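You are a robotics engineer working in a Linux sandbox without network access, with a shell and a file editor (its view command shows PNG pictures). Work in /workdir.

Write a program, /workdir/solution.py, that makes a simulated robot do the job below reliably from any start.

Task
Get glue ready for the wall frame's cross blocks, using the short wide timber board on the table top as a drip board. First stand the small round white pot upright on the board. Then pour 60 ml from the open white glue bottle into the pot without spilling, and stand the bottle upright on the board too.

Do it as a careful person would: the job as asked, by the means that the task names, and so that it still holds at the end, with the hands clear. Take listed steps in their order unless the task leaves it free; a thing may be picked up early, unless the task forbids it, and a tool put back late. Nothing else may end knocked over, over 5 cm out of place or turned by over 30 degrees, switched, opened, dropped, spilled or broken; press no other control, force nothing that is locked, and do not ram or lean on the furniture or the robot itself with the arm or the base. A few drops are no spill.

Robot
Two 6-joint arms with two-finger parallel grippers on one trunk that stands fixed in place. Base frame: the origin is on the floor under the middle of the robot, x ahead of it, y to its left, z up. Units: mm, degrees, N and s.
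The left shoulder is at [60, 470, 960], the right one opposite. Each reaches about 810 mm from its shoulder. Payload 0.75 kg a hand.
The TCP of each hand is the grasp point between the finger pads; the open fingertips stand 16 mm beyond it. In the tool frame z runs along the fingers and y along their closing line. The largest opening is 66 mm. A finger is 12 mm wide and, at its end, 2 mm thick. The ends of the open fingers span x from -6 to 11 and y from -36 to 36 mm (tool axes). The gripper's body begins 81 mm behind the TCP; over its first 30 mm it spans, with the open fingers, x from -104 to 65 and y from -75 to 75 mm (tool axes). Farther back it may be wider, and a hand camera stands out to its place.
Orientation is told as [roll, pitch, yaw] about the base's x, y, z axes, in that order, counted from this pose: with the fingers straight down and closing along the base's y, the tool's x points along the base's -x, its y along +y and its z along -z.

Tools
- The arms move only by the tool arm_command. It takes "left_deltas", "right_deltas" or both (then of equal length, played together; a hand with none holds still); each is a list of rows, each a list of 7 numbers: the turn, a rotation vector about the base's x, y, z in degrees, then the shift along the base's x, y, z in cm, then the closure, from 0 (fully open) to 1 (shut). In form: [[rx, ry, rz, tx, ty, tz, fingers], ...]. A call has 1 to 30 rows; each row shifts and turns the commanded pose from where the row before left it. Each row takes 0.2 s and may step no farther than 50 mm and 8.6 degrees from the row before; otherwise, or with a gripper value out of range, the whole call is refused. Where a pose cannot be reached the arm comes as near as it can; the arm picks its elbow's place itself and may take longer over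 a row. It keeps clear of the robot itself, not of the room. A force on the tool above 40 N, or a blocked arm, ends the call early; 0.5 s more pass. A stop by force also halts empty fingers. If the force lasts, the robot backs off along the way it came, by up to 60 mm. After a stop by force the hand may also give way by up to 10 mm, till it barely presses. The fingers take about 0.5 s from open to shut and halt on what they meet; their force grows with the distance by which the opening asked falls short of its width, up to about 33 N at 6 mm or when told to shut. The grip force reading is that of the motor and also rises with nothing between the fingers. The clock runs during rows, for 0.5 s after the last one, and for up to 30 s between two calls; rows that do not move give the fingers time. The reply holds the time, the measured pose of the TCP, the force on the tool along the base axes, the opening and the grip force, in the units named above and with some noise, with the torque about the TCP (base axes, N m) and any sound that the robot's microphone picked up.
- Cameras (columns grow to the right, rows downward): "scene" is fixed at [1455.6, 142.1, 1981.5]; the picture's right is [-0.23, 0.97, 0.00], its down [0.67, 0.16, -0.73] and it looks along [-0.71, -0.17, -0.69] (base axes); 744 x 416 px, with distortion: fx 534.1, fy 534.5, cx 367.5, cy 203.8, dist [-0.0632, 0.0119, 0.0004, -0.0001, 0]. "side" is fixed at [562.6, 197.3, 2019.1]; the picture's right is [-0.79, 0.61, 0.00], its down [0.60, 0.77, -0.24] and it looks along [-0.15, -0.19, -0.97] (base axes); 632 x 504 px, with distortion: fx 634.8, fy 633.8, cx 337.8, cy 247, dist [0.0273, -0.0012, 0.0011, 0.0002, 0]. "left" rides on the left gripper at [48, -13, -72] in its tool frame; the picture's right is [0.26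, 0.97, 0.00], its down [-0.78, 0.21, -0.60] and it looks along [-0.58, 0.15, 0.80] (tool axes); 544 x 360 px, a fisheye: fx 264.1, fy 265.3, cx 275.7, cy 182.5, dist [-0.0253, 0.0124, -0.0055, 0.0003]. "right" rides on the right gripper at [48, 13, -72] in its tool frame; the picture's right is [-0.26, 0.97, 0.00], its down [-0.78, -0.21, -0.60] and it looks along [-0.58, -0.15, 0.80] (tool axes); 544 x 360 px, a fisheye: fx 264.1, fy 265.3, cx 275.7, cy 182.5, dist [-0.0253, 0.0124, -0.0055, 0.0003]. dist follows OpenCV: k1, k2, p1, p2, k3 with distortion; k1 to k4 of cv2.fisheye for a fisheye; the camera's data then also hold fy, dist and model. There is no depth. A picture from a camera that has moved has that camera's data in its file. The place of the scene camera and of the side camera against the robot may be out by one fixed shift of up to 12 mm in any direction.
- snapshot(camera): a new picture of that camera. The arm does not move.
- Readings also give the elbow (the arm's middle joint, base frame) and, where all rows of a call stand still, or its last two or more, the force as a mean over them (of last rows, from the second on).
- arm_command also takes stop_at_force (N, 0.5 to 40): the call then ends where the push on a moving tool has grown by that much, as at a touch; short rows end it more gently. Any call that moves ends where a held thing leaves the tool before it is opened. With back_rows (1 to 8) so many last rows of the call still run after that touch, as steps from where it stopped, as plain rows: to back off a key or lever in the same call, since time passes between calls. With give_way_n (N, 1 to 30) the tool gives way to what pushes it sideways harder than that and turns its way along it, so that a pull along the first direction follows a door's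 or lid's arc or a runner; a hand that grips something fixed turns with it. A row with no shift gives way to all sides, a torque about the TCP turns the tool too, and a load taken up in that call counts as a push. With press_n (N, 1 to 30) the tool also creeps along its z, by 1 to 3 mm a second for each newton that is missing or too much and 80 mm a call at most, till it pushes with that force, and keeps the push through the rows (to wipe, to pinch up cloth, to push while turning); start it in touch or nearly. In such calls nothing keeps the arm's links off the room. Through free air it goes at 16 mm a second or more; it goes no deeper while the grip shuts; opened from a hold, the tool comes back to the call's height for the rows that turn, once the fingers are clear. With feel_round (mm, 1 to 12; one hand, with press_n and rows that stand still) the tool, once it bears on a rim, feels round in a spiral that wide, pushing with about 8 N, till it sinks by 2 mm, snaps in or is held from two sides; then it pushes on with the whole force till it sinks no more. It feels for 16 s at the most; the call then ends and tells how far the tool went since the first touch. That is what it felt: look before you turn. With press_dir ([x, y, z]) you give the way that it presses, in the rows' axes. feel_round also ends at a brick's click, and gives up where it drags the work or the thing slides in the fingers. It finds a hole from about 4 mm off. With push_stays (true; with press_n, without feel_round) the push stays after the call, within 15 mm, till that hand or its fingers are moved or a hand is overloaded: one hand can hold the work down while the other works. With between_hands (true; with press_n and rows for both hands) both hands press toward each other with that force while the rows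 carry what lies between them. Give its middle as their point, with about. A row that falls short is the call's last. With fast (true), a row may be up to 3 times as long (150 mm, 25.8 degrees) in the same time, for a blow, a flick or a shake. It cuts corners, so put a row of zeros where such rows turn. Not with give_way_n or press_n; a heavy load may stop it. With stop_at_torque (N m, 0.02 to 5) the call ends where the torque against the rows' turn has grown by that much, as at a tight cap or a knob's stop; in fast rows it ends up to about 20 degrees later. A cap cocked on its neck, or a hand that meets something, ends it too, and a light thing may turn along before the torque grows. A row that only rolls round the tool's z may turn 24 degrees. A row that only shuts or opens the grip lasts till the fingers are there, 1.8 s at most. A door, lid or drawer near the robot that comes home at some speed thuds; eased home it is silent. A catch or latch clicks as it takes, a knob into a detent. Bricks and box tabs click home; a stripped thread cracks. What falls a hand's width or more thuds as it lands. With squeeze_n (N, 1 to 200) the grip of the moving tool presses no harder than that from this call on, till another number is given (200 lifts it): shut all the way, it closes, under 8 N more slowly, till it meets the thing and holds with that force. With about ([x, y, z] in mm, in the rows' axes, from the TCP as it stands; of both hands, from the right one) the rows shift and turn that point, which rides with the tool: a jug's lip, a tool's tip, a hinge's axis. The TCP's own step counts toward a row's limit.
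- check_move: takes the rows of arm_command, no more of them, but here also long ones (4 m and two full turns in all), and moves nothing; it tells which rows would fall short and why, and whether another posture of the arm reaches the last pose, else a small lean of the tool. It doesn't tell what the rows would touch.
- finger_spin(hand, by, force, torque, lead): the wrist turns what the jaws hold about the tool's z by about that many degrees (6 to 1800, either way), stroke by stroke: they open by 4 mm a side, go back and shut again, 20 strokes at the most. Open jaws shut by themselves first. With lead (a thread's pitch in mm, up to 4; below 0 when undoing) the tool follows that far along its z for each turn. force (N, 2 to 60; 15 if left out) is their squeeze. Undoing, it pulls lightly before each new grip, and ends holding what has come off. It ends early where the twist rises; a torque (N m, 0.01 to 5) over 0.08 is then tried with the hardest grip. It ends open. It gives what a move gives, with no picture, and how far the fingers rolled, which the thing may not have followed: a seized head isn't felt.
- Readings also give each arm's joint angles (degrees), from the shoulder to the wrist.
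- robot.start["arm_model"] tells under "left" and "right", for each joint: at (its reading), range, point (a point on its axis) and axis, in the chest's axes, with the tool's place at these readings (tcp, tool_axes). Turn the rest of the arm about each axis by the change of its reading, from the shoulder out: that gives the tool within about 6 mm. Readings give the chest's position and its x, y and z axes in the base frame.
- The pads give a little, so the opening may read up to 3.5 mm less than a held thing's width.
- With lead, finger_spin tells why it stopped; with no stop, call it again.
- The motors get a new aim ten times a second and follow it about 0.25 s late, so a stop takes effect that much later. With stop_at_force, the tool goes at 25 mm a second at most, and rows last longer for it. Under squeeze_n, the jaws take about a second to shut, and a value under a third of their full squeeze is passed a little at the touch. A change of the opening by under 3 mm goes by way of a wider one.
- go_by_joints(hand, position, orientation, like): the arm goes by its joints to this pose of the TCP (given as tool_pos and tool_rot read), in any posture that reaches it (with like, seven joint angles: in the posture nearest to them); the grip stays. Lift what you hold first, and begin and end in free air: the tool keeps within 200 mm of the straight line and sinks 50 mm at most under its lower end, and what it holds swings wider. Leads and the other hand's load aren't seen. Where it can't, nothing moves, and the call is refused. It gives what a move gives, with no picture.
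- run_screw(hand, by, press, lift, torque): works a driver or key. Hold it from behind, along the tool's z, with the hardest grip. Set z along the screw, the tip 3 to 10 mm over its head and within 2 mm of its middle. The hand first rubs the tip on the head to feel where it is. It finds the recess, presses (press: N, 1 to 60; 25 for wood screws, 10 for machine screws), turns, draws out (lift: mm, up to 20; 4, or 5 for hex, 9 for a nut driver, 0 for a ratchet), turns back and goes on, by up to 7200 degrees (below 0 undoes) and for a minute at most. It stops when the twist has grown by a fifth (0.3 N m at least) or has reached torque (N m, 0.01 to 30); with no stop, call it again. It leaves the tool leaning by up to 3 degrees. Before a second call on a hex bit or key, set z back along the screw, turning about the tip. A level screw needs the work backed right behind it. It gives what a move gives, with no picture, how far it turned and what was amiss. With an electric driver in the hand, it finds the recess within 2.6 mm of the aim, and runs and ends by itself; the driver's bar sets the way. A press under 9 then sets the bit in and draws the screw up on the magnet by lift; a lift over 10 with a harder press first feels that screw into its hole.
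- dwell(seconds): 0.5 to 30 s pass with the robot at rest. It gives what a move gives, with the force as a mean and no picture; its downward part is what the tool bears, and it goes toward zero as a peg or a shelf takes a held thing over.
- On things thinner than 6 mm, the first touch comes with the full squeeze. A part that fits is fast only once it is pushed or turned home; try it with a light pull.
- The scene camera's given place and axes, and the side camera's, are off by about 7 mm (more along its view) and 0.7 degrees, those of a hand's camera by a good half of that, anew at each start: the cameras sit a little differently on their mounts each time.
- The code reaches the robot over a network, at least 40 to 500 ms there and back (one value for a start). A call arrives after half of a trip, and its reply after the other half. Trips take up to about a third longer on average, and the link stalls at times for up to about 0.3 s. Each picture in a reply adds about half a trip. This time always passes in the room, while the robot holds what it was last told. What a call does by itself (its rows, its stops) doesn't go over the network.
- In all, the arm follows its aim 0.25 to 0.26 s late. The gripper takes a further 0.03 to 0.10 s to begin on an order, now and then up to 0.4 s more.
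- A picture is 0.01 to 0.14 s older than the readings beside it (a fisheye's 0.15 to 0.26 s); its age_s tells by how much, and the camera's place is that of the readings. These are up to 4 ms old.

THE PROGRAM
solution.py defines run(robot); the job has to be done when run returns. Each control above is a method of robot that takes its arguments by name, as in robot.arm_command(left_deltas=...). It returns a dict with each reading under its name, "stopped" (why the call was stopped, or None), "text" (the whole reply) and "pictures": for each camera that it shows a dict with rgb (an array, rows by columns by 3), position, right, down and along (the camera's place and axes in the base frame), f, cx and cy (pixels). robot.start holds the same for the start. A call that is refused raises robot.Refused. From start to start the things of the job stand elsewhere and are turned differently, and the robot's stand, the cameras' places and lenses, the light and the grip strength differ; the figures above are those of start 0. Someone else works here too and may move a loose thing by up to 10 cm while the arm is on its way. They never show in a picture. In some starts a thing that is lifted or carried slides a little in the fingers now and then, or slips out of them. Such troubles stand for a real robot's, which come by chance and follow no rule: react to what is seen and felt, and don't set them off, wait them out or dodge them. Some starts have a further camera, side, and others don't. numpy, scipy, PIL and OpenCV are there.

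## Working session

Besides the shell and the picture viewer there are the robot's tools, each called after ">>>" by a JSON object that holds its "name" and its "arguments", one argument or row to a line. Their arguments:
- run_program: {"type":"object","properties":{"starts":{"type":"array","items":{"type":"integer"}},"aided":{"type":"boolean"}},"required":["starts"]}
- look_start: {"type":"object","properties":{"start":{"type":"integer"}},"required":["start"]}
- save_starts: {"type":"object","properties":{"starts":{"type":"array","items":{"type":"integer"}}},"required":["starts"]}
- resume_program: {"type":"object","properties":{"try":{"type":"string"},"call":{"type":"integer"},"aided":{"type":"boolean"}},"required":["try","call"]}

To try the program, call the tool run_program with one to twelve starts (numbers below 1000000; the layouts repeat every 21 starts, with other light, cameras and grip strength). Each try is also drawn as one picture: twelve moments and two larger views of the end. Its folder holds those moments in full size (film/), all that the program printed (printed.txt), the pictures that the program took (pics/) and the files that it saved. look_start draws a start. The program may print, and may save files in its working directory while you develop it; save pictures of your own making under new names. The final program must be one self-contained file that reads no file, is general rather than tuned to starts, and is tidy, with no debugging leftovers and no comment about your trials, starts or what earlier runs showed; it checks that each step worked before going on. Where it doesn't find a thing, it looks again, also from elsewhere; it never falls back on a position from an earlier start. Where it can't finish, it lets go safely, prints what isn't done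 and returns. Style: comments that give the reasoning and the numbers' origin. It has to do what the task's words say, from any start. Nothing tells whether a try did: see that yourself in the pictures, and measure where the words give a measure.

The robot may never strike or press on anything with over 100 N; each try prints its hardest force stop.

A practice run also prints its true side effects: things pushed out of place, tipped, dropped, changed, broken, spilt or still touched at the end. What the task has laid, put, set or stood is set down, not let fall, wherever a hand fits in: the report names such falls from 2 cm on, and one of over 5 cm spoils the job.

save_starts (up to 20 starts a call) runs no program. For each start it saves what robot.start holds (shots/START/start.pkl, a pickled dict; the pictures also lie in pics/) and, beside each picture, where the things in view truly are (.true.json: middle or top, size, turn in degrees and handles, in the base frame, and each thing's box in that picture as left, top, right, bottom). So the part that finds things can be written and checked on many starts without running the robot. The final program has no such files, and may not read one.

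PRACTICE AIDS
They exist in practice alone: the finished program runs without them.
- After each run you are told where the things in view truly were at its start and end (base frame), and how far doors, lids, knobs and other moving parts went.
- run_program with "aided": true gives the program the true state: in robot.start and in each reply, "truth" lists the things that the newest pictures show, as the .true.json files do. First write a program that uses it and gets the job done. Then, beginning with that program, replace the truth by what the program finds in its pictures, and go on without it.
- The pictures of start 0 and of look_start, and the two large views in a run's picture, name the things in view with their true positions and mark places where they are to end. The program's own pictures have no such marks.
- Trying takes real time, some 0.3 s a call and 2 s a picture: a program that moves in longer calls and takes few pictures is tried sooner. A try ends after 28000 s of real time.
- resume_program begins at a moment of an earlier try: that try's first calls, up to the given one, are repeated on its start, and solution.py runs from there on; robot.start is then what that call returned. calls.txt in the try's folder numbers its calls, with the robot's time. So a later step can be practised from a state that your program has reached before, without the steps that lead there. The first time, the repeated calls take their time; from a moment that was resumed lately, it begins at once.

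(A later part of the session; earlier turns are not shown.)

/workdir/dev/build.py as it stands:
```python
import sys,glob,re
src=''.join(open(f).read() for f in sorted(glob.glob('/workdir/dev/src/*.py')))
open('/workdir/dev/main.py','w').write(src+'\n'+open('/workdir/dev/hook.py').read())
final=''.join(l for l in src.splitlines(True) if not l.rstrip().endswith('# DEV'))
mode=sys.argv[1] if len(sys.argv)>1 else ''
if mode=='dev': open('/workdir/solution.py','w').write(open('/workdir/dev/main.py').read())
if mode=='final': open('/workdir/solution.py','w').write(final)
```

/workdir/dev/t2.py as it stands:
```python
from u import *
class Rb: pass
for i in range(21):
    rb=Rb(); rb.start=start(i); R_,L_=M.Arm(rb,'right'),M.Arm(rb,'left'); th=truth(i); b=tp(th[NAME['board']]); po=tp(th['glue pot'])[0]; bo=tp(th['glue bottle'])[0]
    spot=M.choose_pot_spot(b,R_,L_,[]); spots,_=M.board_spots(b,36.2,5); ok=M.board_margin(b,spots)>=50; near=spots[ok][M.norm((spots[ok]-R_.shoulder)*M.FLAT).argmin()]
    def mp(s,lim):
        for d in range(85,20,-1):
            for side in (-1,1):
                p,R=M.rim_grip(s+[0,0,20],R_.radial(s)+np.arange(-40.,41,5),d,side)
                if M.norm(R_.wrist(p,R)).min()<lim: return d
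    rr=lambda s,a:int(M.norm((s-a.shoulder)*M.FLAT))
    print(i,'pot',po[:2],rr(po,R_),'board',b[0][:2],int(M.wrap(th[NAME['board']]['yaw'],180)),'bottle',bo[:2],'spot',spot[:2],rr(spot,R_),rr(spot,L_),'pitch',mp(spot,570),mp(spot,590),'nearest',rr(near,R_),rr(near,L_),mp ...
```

```bash
cd /workdir; cat runs/018_start1/notes.txt | head -120; cat runs/018_start1/printed.txt | tail -20
```

```text
[2] located board [ 4.4 -6.8  0. ] [np.float64(0.4), np.float64(0.44)]
[2] located pot [ 5.2 -7.8  0. ] [np.float64(0.34), np.float64(0.36)]
[2] located bottle [ 1. -6. -0.] [np.float64(0.16), np.float64(0.3)]
[16] inspect [np.float64(0.42), np.float64(0.24)] board #6 q 0.5 err [-6.8 -2.2 -9. ] yaw -1.83 tilt [ 2.3 -1.5]
[26] inspect [np.float64(0.37)] pot #7 q 0.46 err [-2.  27.  -8.4] yaw  tilt [-2.   1.4]
[26] plan pot 55 -1 17.01
[37] update pot #8 q 0.12 err [ 26.4 -46.1  -7. ] yaw  tilt [-3.5 -0.3]
[37] TROUBLE the pot is not where it was
[53] located board [ 4.4 -6.7  0. ] [np.float64(0.4), np.float64(0.44)]
[53] located pot [ 5.  -7.5  0. ] [np.float64(0.37), np.float64(0.41)]
[53] located bottle [ 0.9 -6.1 -0. ] [np.float64(0.15), np.float64(0.3)]
[66] inspect [np.float64(0.41), np.float64(0.27)] board #11 q 0.48 err [-3.7 -2.1 -7.3] yaw -2.01 tilt [ 2.3 -0.7]
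[74] inspect [np.float64(0.4)] pot #12 q 0.48 err [-4.3 24.9 -9.3] yaw  tilt [-1.8  1.4]
[74] plan pot 55 -1 24.36
[86] update pot #13 q 0.46 err [13.   2.6 -9.3] yaw  tilt [-2.9  2.2]
[89] confirm pot #14 q 0.39 err [12.   1.9 -9. ] yaw  tilt [-2.4  2.6]
[93] width 5.7
[95] set_down [-122.   219.     8.4] lean 0.74 4 error [0. 0. 0.] margin 60.0
[99] update board #16 q 0.51 err [ -8.1  -1.8 -10.7] yaw -1.84 tilt [ 2.  -1.7]
[99] held pot #16 q 0.58 err [-8.1  1.1 -1.9] yaw  tilt [-0.8 -4.1]
[99] set_down [ 0.9  0.5 -4.7] lean 4.23 4 error [-8.3  0.9  1.1] margin 60.0
[106] touch at 1.02 [ 0.2  0.8  0.4  0.1  0.5 -1.1]
[111] update board #17 q 0.5 err [-10.1  -0.6 -12.8] yaw -1.7 tilt [ 1.6 -2.1]
[111] update pot #17 q 0.54 err [-8.4  1.5 -8.8] yaw  tilt [ 0.3 -0.1]
[111] STANDS pot spare 22.87 true margin 58.02
[116] inspect [np.float64(0.25)] bottle #18 q 0.29 err [-13.3   4.5  -5.3] yaw 15.8 tilt [-0.1 -1.7]
[116] plan bottle [  3.2 266.8  20. ]
[130] update bottle #19 q 0.39 err [-6.1  7.8 -6.4] yaw 13.19 tilt [ 5.2 -1.7]
[133] update bottle #20 q 0.28 err [ -1.3   8.8 -12.4] yaw 12.39 tilt [1.8 0.2]
[138] width 44.3
[150] update pot #22 q 0.57 err [-10.8  18.7 -11.3] yaw  tilt [-0.6 -0. ]
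[163] update pot #23 q 0.6 err [-10.8  18.2 -11.3] yaw  tilt [-0.5  0. ]
[163] held bottle #23 q 0.41 err [21.3 87.5 17.6] yaw 2.3 tilt [1.9 5.6]
[163] roll 62.0 tilt 55.88 54 mouth [ 6.1 18.3  0. ] error [  1.3  19.7 -20.9] ml 0.0
[165] update pot #24 q 0.59 err [-10.7  18.  -11.3] yaw  tilt [-0.4  0.1]
[165] held bottle #24 q 0.42 err [16.1 89.4 17.5] yaw 1.14 tilt [ 0.8 -0.8]
[165] roll 62.0 tilt 57.13 54 mouth [ 0.5 -0.6  0. ] error [  2.8  19.  -20.9] ml 0.0
[166] update pot #25 q 0.59 err [-10.6  18.  -11.4] yaw  tilt [-0.4  0.1]
[166] held bottle #25 q 0.48 err [22.4 95.8 19.5] yaw 4.3 tilt [-0.8  5.3]
[166] roll 68.0 tilt 60.45 60 mouth [1.2 1.3 0. ] error [  2.2  22.1 -24.3] ml 0.0
[168] update pot #26 q 0.58 err [-10.5  18.  -11.6] yaw  tilt [-0.4  0.1]
[168] held bottle #26 q 0.44 err [20.  97.5 15.9] yaw 2.92 tilt [0.4 1.6]
[168] roll 74.0 tilt 65.26 65 mouth [1.5 1.  0. ] error [  1.3  22.5 -25.6] ml 0.0
[170] update pot #27 q 0.58 err [-10.6  18.2 -11.4] yaw  tilt [-0.5  0.1]
[170] held bottle #27 q 0.42 err [ 24.2 101.1  15.5] yaw 3.13 tilt [-0.  -0.9]
[170] roll 80.0 tilt 70.86 70 mouth [0.6 1.1 0. ] error [  1.3  23.9 -27.6] ml 0.0
[172] update pot #28 q 0.58 err [-10.7  18.2 -11.4] yaw  tilt [-0.4  0. ]
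[172] held bottle #28 q 0.4 err [ 29.4 106.2  14.7] yaw 3.2 tilt [ 0.3 -1. ]
[172] roll 86.0 tilt 76.8 75 mouth [2.  4.6 0. ] error [  2.7  28.7 -31.7] ml 0.0
[174] update pot #29 q 0.57 err [-10.6  18.2 -11.6] yaw  tilt [-0.4  0. ]
[174] held bottle #29 q 0.38 err [ 31.6 106.8  16.1] yaw 4.57 tilt [ 0.1 -0.1]
[174] roll 88.3 tilt 79.4 78 mouth [1.3 0.7 0. ] error [  2.7  28.3 -31.9] ml 0.0
[176] update pot #30 q 0.57 err [-10.7  18.2 -11.6] yaw  tilt [-0.4 -0. ]
[176] held bottle #30 q 0.39 err [ 33.4 106.1  17.1] yaw 4.32 tilt [0.5 0.2]
[176] roll 90.6 tilt 82.19 80 mouth [ 0.3 -1.1  0. ] error [  2.3  28.1 -32. ] ml 0.0
[177] update pot #31 q 0.56 err [-10.6  18.3 -11.4] yaw  tilt [-0.5  0. ]
[177] held bottle #31 q 0.37 err [ 34.8 105.4  18.9] yaw 5.19 tilt [0.1 0. ]
[177] roll 92.9 tilt 83.45 81 mouth [-0.9 -0.9  0. ] error [  2.4  28.3 -32.1] ml 0.0
[179] update pot #32 q 0.57 err [-10.9  18.3 -11.1] yaw  tilt [-0.6 -0. ]
[179] held bottle #32 q 0.36 err [ 34.4 104.   19.7] yaw 4.42 tilt [0.2 0. ]
[179] roll 95.2 tilt 85.34 83 mouth [-0.7 -2.2  0. ] error [  1.2  26.9 -30.8] ml 0.0
[181] update pot #33 q 0.56 err [-10.9  18.3 -11.2] yaw  tilt [-0.5 -0. ]
[181] held bottle #33 q 0.36 err [ 35.5 101.7  20.3] yaw 4.72 tilt [0.1 0.3]
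[181] roll 97.5 tilt 87.18 85 mouth [-0.4 -2.1  0. ] error [  0.7  25.8 -31.1] ml 0.0
[182] update pot #34 q 0.54 err [-11.   18.3 -11.2] yaw  tilt [-0.5 -0.1]
[182] held bottle #34 q 0.32 err [ 36.7 101.1  21.2] yaw 4.47 tilt [0.1 0.1]
[182] roll 99.8 tilt 90.03 88 mouth [ 0.1 -0.1  0. ] error [  0.1  25.9 -31.6] ml 9.07
[186] update pot #35 q 0.55 err [-10.8  18.4 -11.1] yaw  tilt [-0.5  0.1]
[186] held bottle #35 q 0.37 err [ 33.5 105.8  18.6] yaw 5.38 tilt [0.1 0.8]
[186] ML 28.44 depth 100.4 mouth [8.4 0.4 0. ]
[188] pulse 101.7 89
[192] update pot #36 q 0.55 err [-10.7  18.4 -11.1] yaw  tilt [-0.5  0.1]
[192] held bottle #36 q 0.36 err [ 34.3 106.   18.5] yaw 4.6 tilt [0.1 0.3]
[192] ML 48.81 depth 101.46 mouth [8.9 0.6 0. ]
[195] pulse 101.26 89
[200] update pot #37 q 0.55 err [-10.8  18.2 -11.2] yaw  tilt [-0.4  0.1]
[200] held bottle #37 q 0.37 err [ 34.4 105.8  18.8] yaw 4.72 tilt [0.1 0.1]
[200] ML 53.24 depth 101.46 mouth [8.8 0.5 0. ]
[202] pulse 102.05 89
[206] update pot #38 q 0.55 err [-10.8  18.2 -11.2] yaw  tilt [-0.5  0.1]
[206] held bottle #38 q 0.37 err [ 33.4 105.9  18.9] yaw 4.94 tilt [ 0.4 -0.1]
[206] ML 60.62 depth 102.02 mouth [8.8 0.5 0. ]
[218] update board #39 q 0.47 err [-12.4  13.3 -16. ] yaw 4.05 tilt [ 2.2 -0.5]
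[218] update pot #39 q 0.4 err [-13.9  10.7 -15. ] yaw  tilt [-0.4  0. ]
[218] set_down [  71.4 -139.8  -19.1] lean 5.63 4 error [  1.9  28.1 -31.5] margin 62.5
[222] update board #40 q 0.49 err [-15.4  24.  -23.1] yaw 3.89 tilt [ 1.2 -0.5]
[222] held bottle #40 q 0.35 err [  4.7  57.1 -20.8] yaw 8.11 tilt [ 0.1 -9.7]
[222] set_down [-44.8  -3.1 -25.2] lean 9.75 8 error [ 22.1  50.2 -15.2] margin 55.0
[229] update board #41 q 0.46 err [-19.1  25.6 -24.6] yaw 3.48 tilt [ 1.  -1.2]
[229] held bottle #41 q 0.39 err [ -0.   52.4 -23.3] yaw 16.61 tilt [-0.9  4. ]
[229] set_down [18.1 10.6  7.3] lean 4.43 7 error [  8.6  38.9 -21. ] margin 55.0
[231] update board #42 q 0.49 err [-21.   25.8 -24.6] yaw 3.24 tilt [ 1.  -1.6]
[231] held bottle #42 q 0.38 err [ -3.   52.1 -21.9] yaw 19.98 tilt [1.  0.1]
[231] set_down [ 0.1 -3.3  0.2] lean 1.08 3 error [  6.2  40.7 -19.1] margin 55.0
[236] touch at 1.48 [-0.   2.6 -1.5  2.  -1.  -2.2]
[241] update board #43 q 0.48 err [-22.4  26.5 -24.7] yaw 3.11 tilt [ 0.9 -1.8]
[241] TROUBLE the bottle stands over the board's edge
[257] located board [ 4.5 -6.8  0. ] [np.float64(0.28), np.float64(0.23)]
[257] located pot [ -0.2 -13.5   0. ] [np.float64(0.5)]
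[257] located bottle [ 2.6 -6.5 -0. ] [np.float64(0.28), np.float64(0.43)]
[273] TROUBLE the board cannot be made out from close by
[314] located board [-10.6  -4.8  -8.3] [np.float64(0.31)]
[314] located pot [ -0.1 -15.5  -8.3] [np.float64(0.48)]
[314] located bottle [-0.9 -6.8 -8.3] [np.float64(0.31), np.float64(0.44)]
[325] TROUBLE the board cannot be made out from close by
[365] located board [-9.  -4.1 -8.2] [np.float64(0.31)]
[365] located pot [ -0.1 -15.5  -8.2] [np.float64(0.48)]
[365] located bottle [-0.8 -6.9 -8.2] [np.float64(0.31), np.float64(0.44)]
[376] TROUBLE the board cannot be made out from close by
[417] located board [-9.7 -4.1 -8.2] [np.float64(0.31)]
[417] located pot [ -0.1 -15.4  -8.2] [np.float64(0.49)]
[417] located bottle [-0.8 -6.8 -8.2] [np.float64(0.31), np.float64(0.44)]
[429] TROUBLE the board cannot be made out from close by
[468] located board [-11.3  -4.7  -8.6] [np.float64(0.31)]
[468] located pot [ -0.1 -15.6  -8.6] [np.float64(0.48)]
[468] located bottle [-1.1 -6.8 -8.6] [np.float64(0.31), np.float64(0.44)]
[480] TROUBLE the board cannot be made out from close by
Trouble: the pot is not where it was.
Trouble: the bottle stands over the board's edge.
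Trouble: the board cannot be made out from close by.
Trouble: the board cannot be made out from close by.
Trouble: the board cannot be made out from close by.
Trouble: the board cannot be made out from close by.
Trouble: the board cannot be made out from close by.
Not done: the bottle is not on the board.
```

```bash
cd /workdir/dev; python3 build.py; python3 t2.py; cat ../runs/018_start0/notes.txt | head -40;  cat ../runs/018_start2/notes.txt | head -40
```

```text
0 pot [ 571. -217.] 570 board [592. 133.] 16 bottle [527. 301.] spot [516.8  95.8] 727 590 pitch 29 38 nearest 726 596 38
1 pot [ 628. -324.] 586 board [568. -49.] -20 bottle [527. 220.] spot [495.  -30.4] 618 662 pitch 65 72 nearest 602 660 77
2 pot [ 588. -177.] 603 board [527.  65.] -82 bottle [593. 402.] spot [534.3  13. ] 676 658 pitch 48 55 nearest 647 664 63
3 pot [ 535. -322.] 497 board [556. -82.] 1 bottle [591. 192.] spot [481.1 -90.8] 566 701 pitch 82 85 nearest 554 708 85
4 pot [ 595. -335.] 551 board [595. 101.] 17 bottle [615. 271.] spot [525.5  71.9] 714 612 pitch 35 42 nearest 699 617 48
5 pot [ 693. -114.] 726 board [540.  72.] -90 bottle [571. 257.] spot [540.  12.] 680 663 pitch 47 54 nearest 651 670 62
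6 pot [ 536. -396.] 481 board [ 463. -222.] 3 bottle [523.  10.] spot [ 379.8 -211.3] 411 752 pitch 85 85 nearest 389 784 85
7 pot [ 510. -261.] 496 board [568. -67.] 25 bottle [584. 279.] spot [496.9 -91.9] 577 711 pitch 78 85 nearest 561 736 85
8 pot [ 624. -229.] 613 board [540. -19.] -90 bottle [579. 229.] spot [540. -64.] 628 718 pitch 62 69 nearest 591 738 81
9 pot [ 670. -285.] 637 board [670. -62.] 21 bottle [617. 288.] spot [587.6 -77.6] 657 760 pitch 54 60 nearest 647 787 63
10 pot [ 599. -259.] 578 board [645.  58.] 11 bottle [590. 232.] spot [572.8  36.3] 720 671 pitch 32 40 nearest 710 667 44
11 pot [ 639. -244.] 621 board [537.  76.] 89 bottle [521. 363.] spot [536.  16.] 680 657 pitch 47 54 nearest 655 660 61
12 pot [ 580. -164.] 603 board [509. 163.] 84 bottle [673. 341.] spot [493.7  89.2] 707 577 pitch 37 45 nearest 697 581 48
13 pot [ 503. -254.] 492 board [584. -85.] 11 bottle [662. 256.] spot [508.9 -91.9] 586 719 pitch 75 82 nearest 569 730 85
14 pot [ 519. -400.] 464 board [620. -62.] -87 bottle [621. 264.] spot [605.  -62.8] 680 762 pitch 47 54 nearest 634 819 67
15 pot [ 523. -407.] 467 board [ 595. -114.] -25 bottle [521. 188.] spot [513.9 -92.7] 590 722 pitch 74 81 nearest 584 722 83
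16 pot [ 502. -164.] 537 board [552.  77.] 88 bottle [532. 445.] spot [549.6   9.5] 685 672 pitch 45 52 nearest 659 669 60
17 pot [ 651. -305.] 613 board [561. -66.] -5 bottle [589. 314.] spot [485.6 -66.9] 586 685 pitch 75 83 nearest 573 690 85
18 pot [ 519. -379.] 467 board [ 519. -163.] -89 bottle [593. 222.] spot [532.6 -80.3] 612 725 pitch 67 74 nearest 495 838 85
19 pot [ 618. -230.] 607 board [590. 118.] -90 bottle [648. 389.] spot [575.   35.5] 721 673 pitch 32 40 nearest 719 675 40
20 pot [ 586. -166.] 607 board [624.  96.] 18 bottle [616. 274.] spot [555.   65.7] 729 639 pitch 28 37 nearest 718 647 41
[2] located board [ 6.1 -4.5 -0. ] [np.float64(0.45), np.float64(0.45), np.float64(0.3)]
[2] located pot [ 4.8 -4.2 -0. ] [np.float64(0.36), np.float64(0.46)]
[2] located bottle [ 7.7 -6.1 -0. ] [np.float64(0.27), np.float64(0.32)]
[17] inspect [np.float64(0.35), np.float64(0.31), np.float64(0.21)] board #6 q 0.44 err [-4.6 -2.6 -5.3] yaw -2.28 tilt [ 2.2 -2.4]
[26] inspect [np.float64(0.37)] pot #7 q 0.44 err [0.3 0.7 6.6] yaw  tilt [4.8 1.7]
[26] plan pot 30 -1 36.37
[38] update pot #8 q 0.45 err [  4.8 -11.2  -1.9] yaw  tilt [3.  3.7]
[43] confirm pot #9 q 0.3 err [ 7.6 -5.3  3.5] yaw  tilt [5.  2.5]
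[52] miss right [ 2.9 -1.6 10.2] [ 1.4 -0.4 -1.1]
[55] width 9.9
[60] set_down [-66.4 319.7 -15.4] lean 1.12 20 error [0. 0. 0.] margin 52.5
[71] miss right [-1.2  0.5 -4.1] [-0.5  0.2  0.3]
[71] update board #11 q 0.43 err [-5.3 -1.4 -6.7] yaw -2.14 tilt [ 1.9 -2.7]
[71] held pot #11 q 0.24 err [-8.4  3.1 22.7] yaw  tilt [-4.5 -7.3]
[71] set_down [  0.7 -20.9  10.4] lean 8.49 29 error [ -6.3  24.2 -11.1] margin 52.5
[77] update board #12 q 0.41 err [-3.8 -0.1 -6.3] yaw -2.29 tilt [ 1.6 -2.3]
[77] held pot #12 q 0.25 err [-9.4 18.7 10.9] yaw  tilt [-2.7 -1.8]
[77] set_down [  3.  -14.4  10.7] lean 3.55 26 error [ -7.8  40.2 -17.9] margin 52.5
[80] update board #13 q 0.42 err [-5.6 -1.2 -6.7] yaw -2.08 tilt [ 1.9 -2.8]
[80] held pot #13 q 0.2 err [-10.3  12.4   9.1] yaw  tilt [-4.4 -3.6]
[80] set_down [-1.6 -1.7  0.3] lean 0.32 31 error [ -7.8  40.2 -17.9] margin 52.5
[82] update board #14 q 0.43 err [-5.  -0.5 -6.3] yaw -2.17 tilt [ 1.8 -2.6]
[82] held pot #14 q 0.2 err [-10.5  14.    7.9] yaw  tilt [-2.8 -1.4]
[82] set_down [-0.2  0.9 -0.5] lean 0.15 31 error [ -7.8  40.2 -17.9] margin 52.5
[84] update board #15 q 0.42 err [-4.  -0.  -5.9] yaw -2.27 tilt [ 1.7 -2.4]
[84] held pot #15 q 0.2 err [-8.8 15.2  9.5] yaw  tilt [-2.7 -2.6]
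[91] touch at 9.66 [-0.   0.5  0.6  0.4  0.4 -1.1]
[96] update board #16 q 0.41 err [-5.  -0.1 -6.1] yaw -2.22 tilt [ 1.7 -2.6]
[96] update pot #16 q 0.55 err [-6.2  1.9 -3.4] yaw  tilt [0.4 0.1]
[96] STANDS pot spare 6.1 true margin 43.3
[101] inspect [np.float64(0.16)] bottle #17 q 0.22 err [ 10.8 -13.2   2.1] yaw 57.6 tilt [ 2.2 -1.7]
[101] plan bottle [  0.5 346.6  25. ]
[113] update bottle #18 q 0.2 err [11.9 -3.3  1.6] yaw 57.24 tilt [3.1 1.3]
[113] TROUBLE the bottle is not where it was
[134] located board [ 6.6 -4.3 -0. ] [np.float64(0.37), np.float64(0.37)]
[134] located pot [ 6.4 -4.4 -0. ] [np.float64(0.36), np.float64(0.6)]
[134] located bottle [ 7.7 -6.  -0. ] [np.float64(0.27), np.float64(0.32)]
[150] TROUBLE the board cannot be made out from close by
[193] located board [10.   7.4 -1.2] [np.float64(0.28)]
[193] located pot [ 5.8 -4.4 -1.2] [np.float64(0.37), np.float64(0.59)]
[2] located board [2.4 3.8 0. ] [np.float64(0.24), np.float64(0.18), np.float64(0.39)]
[2] located pot [3.5 4.4 0. ] [np.float64(0.37), np.float64(0.44)]
[2] located bottle [ 2.2  4.7 -0. ] [np.float64(0.36), np.float64(0.34)]
[15] inspect [np.float64(0.35)] board #6 q 0.41 err [-4.8  1.3 -3.5] yaw -0.99 tilt [-1.2  0.6]
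[24] inspect [np.float64(0.3)] pot #7 q 0.37 err [-19.5  19.4  -4.6] yaw  tilt [-8.1 -2.4]
[24] plan pot 45 -1 31.57
[34] update pot #8 q 0.11 err [ 33.6  17.7 -11.1] yaw  tilt [-3.  -0.3]
[34] TROUBLE the pot is not where it was
[50] located board [ 4.2 -6.3  0. ] [np.float64(0.28), np.float64(0.14), np.float64(0.38)]
[50] located pot [1.2 3.7 0. ] [np.float64(0.46)]
[50] located bottle [ 2.  4. -0.] [np.float64(0.37), np.float64(0.34)]
[63] inspect [np.float64(0.35)] board #11 q 0.41 err [-1.7  1.8 -2.9] yaw -1.05 tilt [-1.1  1.4]
[71] inspect [np.float64(0.18)] pot #12 q 0.21 err [-18.7 -13.1  -0.9] yaw  tilt [ 0.9 -0.4]
[71] plan pot 45 -1 38.52
[81] update pot #13 q 0.41 err [-23.7  15.1  -6.1] yaw  tilt [-6.3 -4.7]
[83] confirm pot #14 q 0.3 err [-15.1  10.1  -2.4] yaw  tilt [-6.4 -4.7]
[87] width 5.7
[89] set_down [ 49.4 173.2   3.6] lean 0.21 16 error [0. 0. 0.] margin 70.0
[93] update board #16 q 0.4 err [-8.1  3.5 -6.1] yaw -0.87 tilt [-1.7 -0.6]
[93] held pot #16 q 0.17 err [-8.1  3.4 12.7] yaw  tilt [-0.8 -3.5]
[93] set_down [-7.2 -0.2 -4.5] lean 0.37 25 error [0. 0. 0.] margin 70.0
[95] update board #17 q 0.41 err [-9.6  4.  -7.9] yaw -0.81 tilt [-1.9 -0.9]
[95] held pot #17 q 0.15 err [-11.9   1.2  15.1] yaw  tilt [ 1.3 -2.8]
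[95] set_down [-3.5  0.2 -3.2] lean 0.52 31 error [0. 0. 0.] margin 70.0
[98] update board #18 q 0.42 err [-11.    4.2  -8.7] yaw -0.83 tilt [-2.1 -1.2]
[98] held pot #18 q 0.16 err [-14.8  15.1   3.4] yaw  tilt [-3.1 -0. ]
[98] set_down [-0.4 -1.7 -1.7] lean 0.51 30 error [0. 0. 0.] margin 70.0
[99] update board #19 q 0.42 err [-10.9   4.2  -8.7] yaw -0.83 tilt [-2.1 -1.2]
[99] held pot #19 q 0.16 err [-15.   16.3   4.1] yaw  tilt [-2.9 -0.7]
[99] set_down [-0.5 -0.7 -2.2] lean 0.36 30 error [0. 0. 0.] margin 70.0
[100] update board #20 q 0.42 err [-9.7  4.2 -8.8] yaw -0.84 tilt [-2.1 -0.9]
[100] held pot #20 q 0.16 err [-13.5  15.7   4. ] yaw  tilt [-2.9  0.3]
[107] touch at 8.06 [ 0.5  1.6  1.3 -0.1  0.  -0.5]
[112] update board #21 q 0.41 err [-11.3   3.9  -8.3] yaw -0.83 tilt [-2.  -1.3]
[112] update pot #21 q 0.46 err [-9.7  3.4 -5.5] yaw  tilt [0.2 0.3]
[112] STANDS pot spare 22.34 true margin 60.82
[117] inspect [np.float64(0.17)] bottle #22 q 0.21 err [-7.9  8.  -2.3] yaw 63.72 tilt [-4.3 -4. ]
[117] plan bottle [  0.3 351.7  20. ]
[128] update bottle #23 q 0.24 err [-8.3 18.6 -6.5] yaw 60.67 tilt [1.1 3.5]
[131] update bottle #24 q 0.24 err [-7.9 17.5 -8.9] yaw 59.43 tilt [1.2 2.6]
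```

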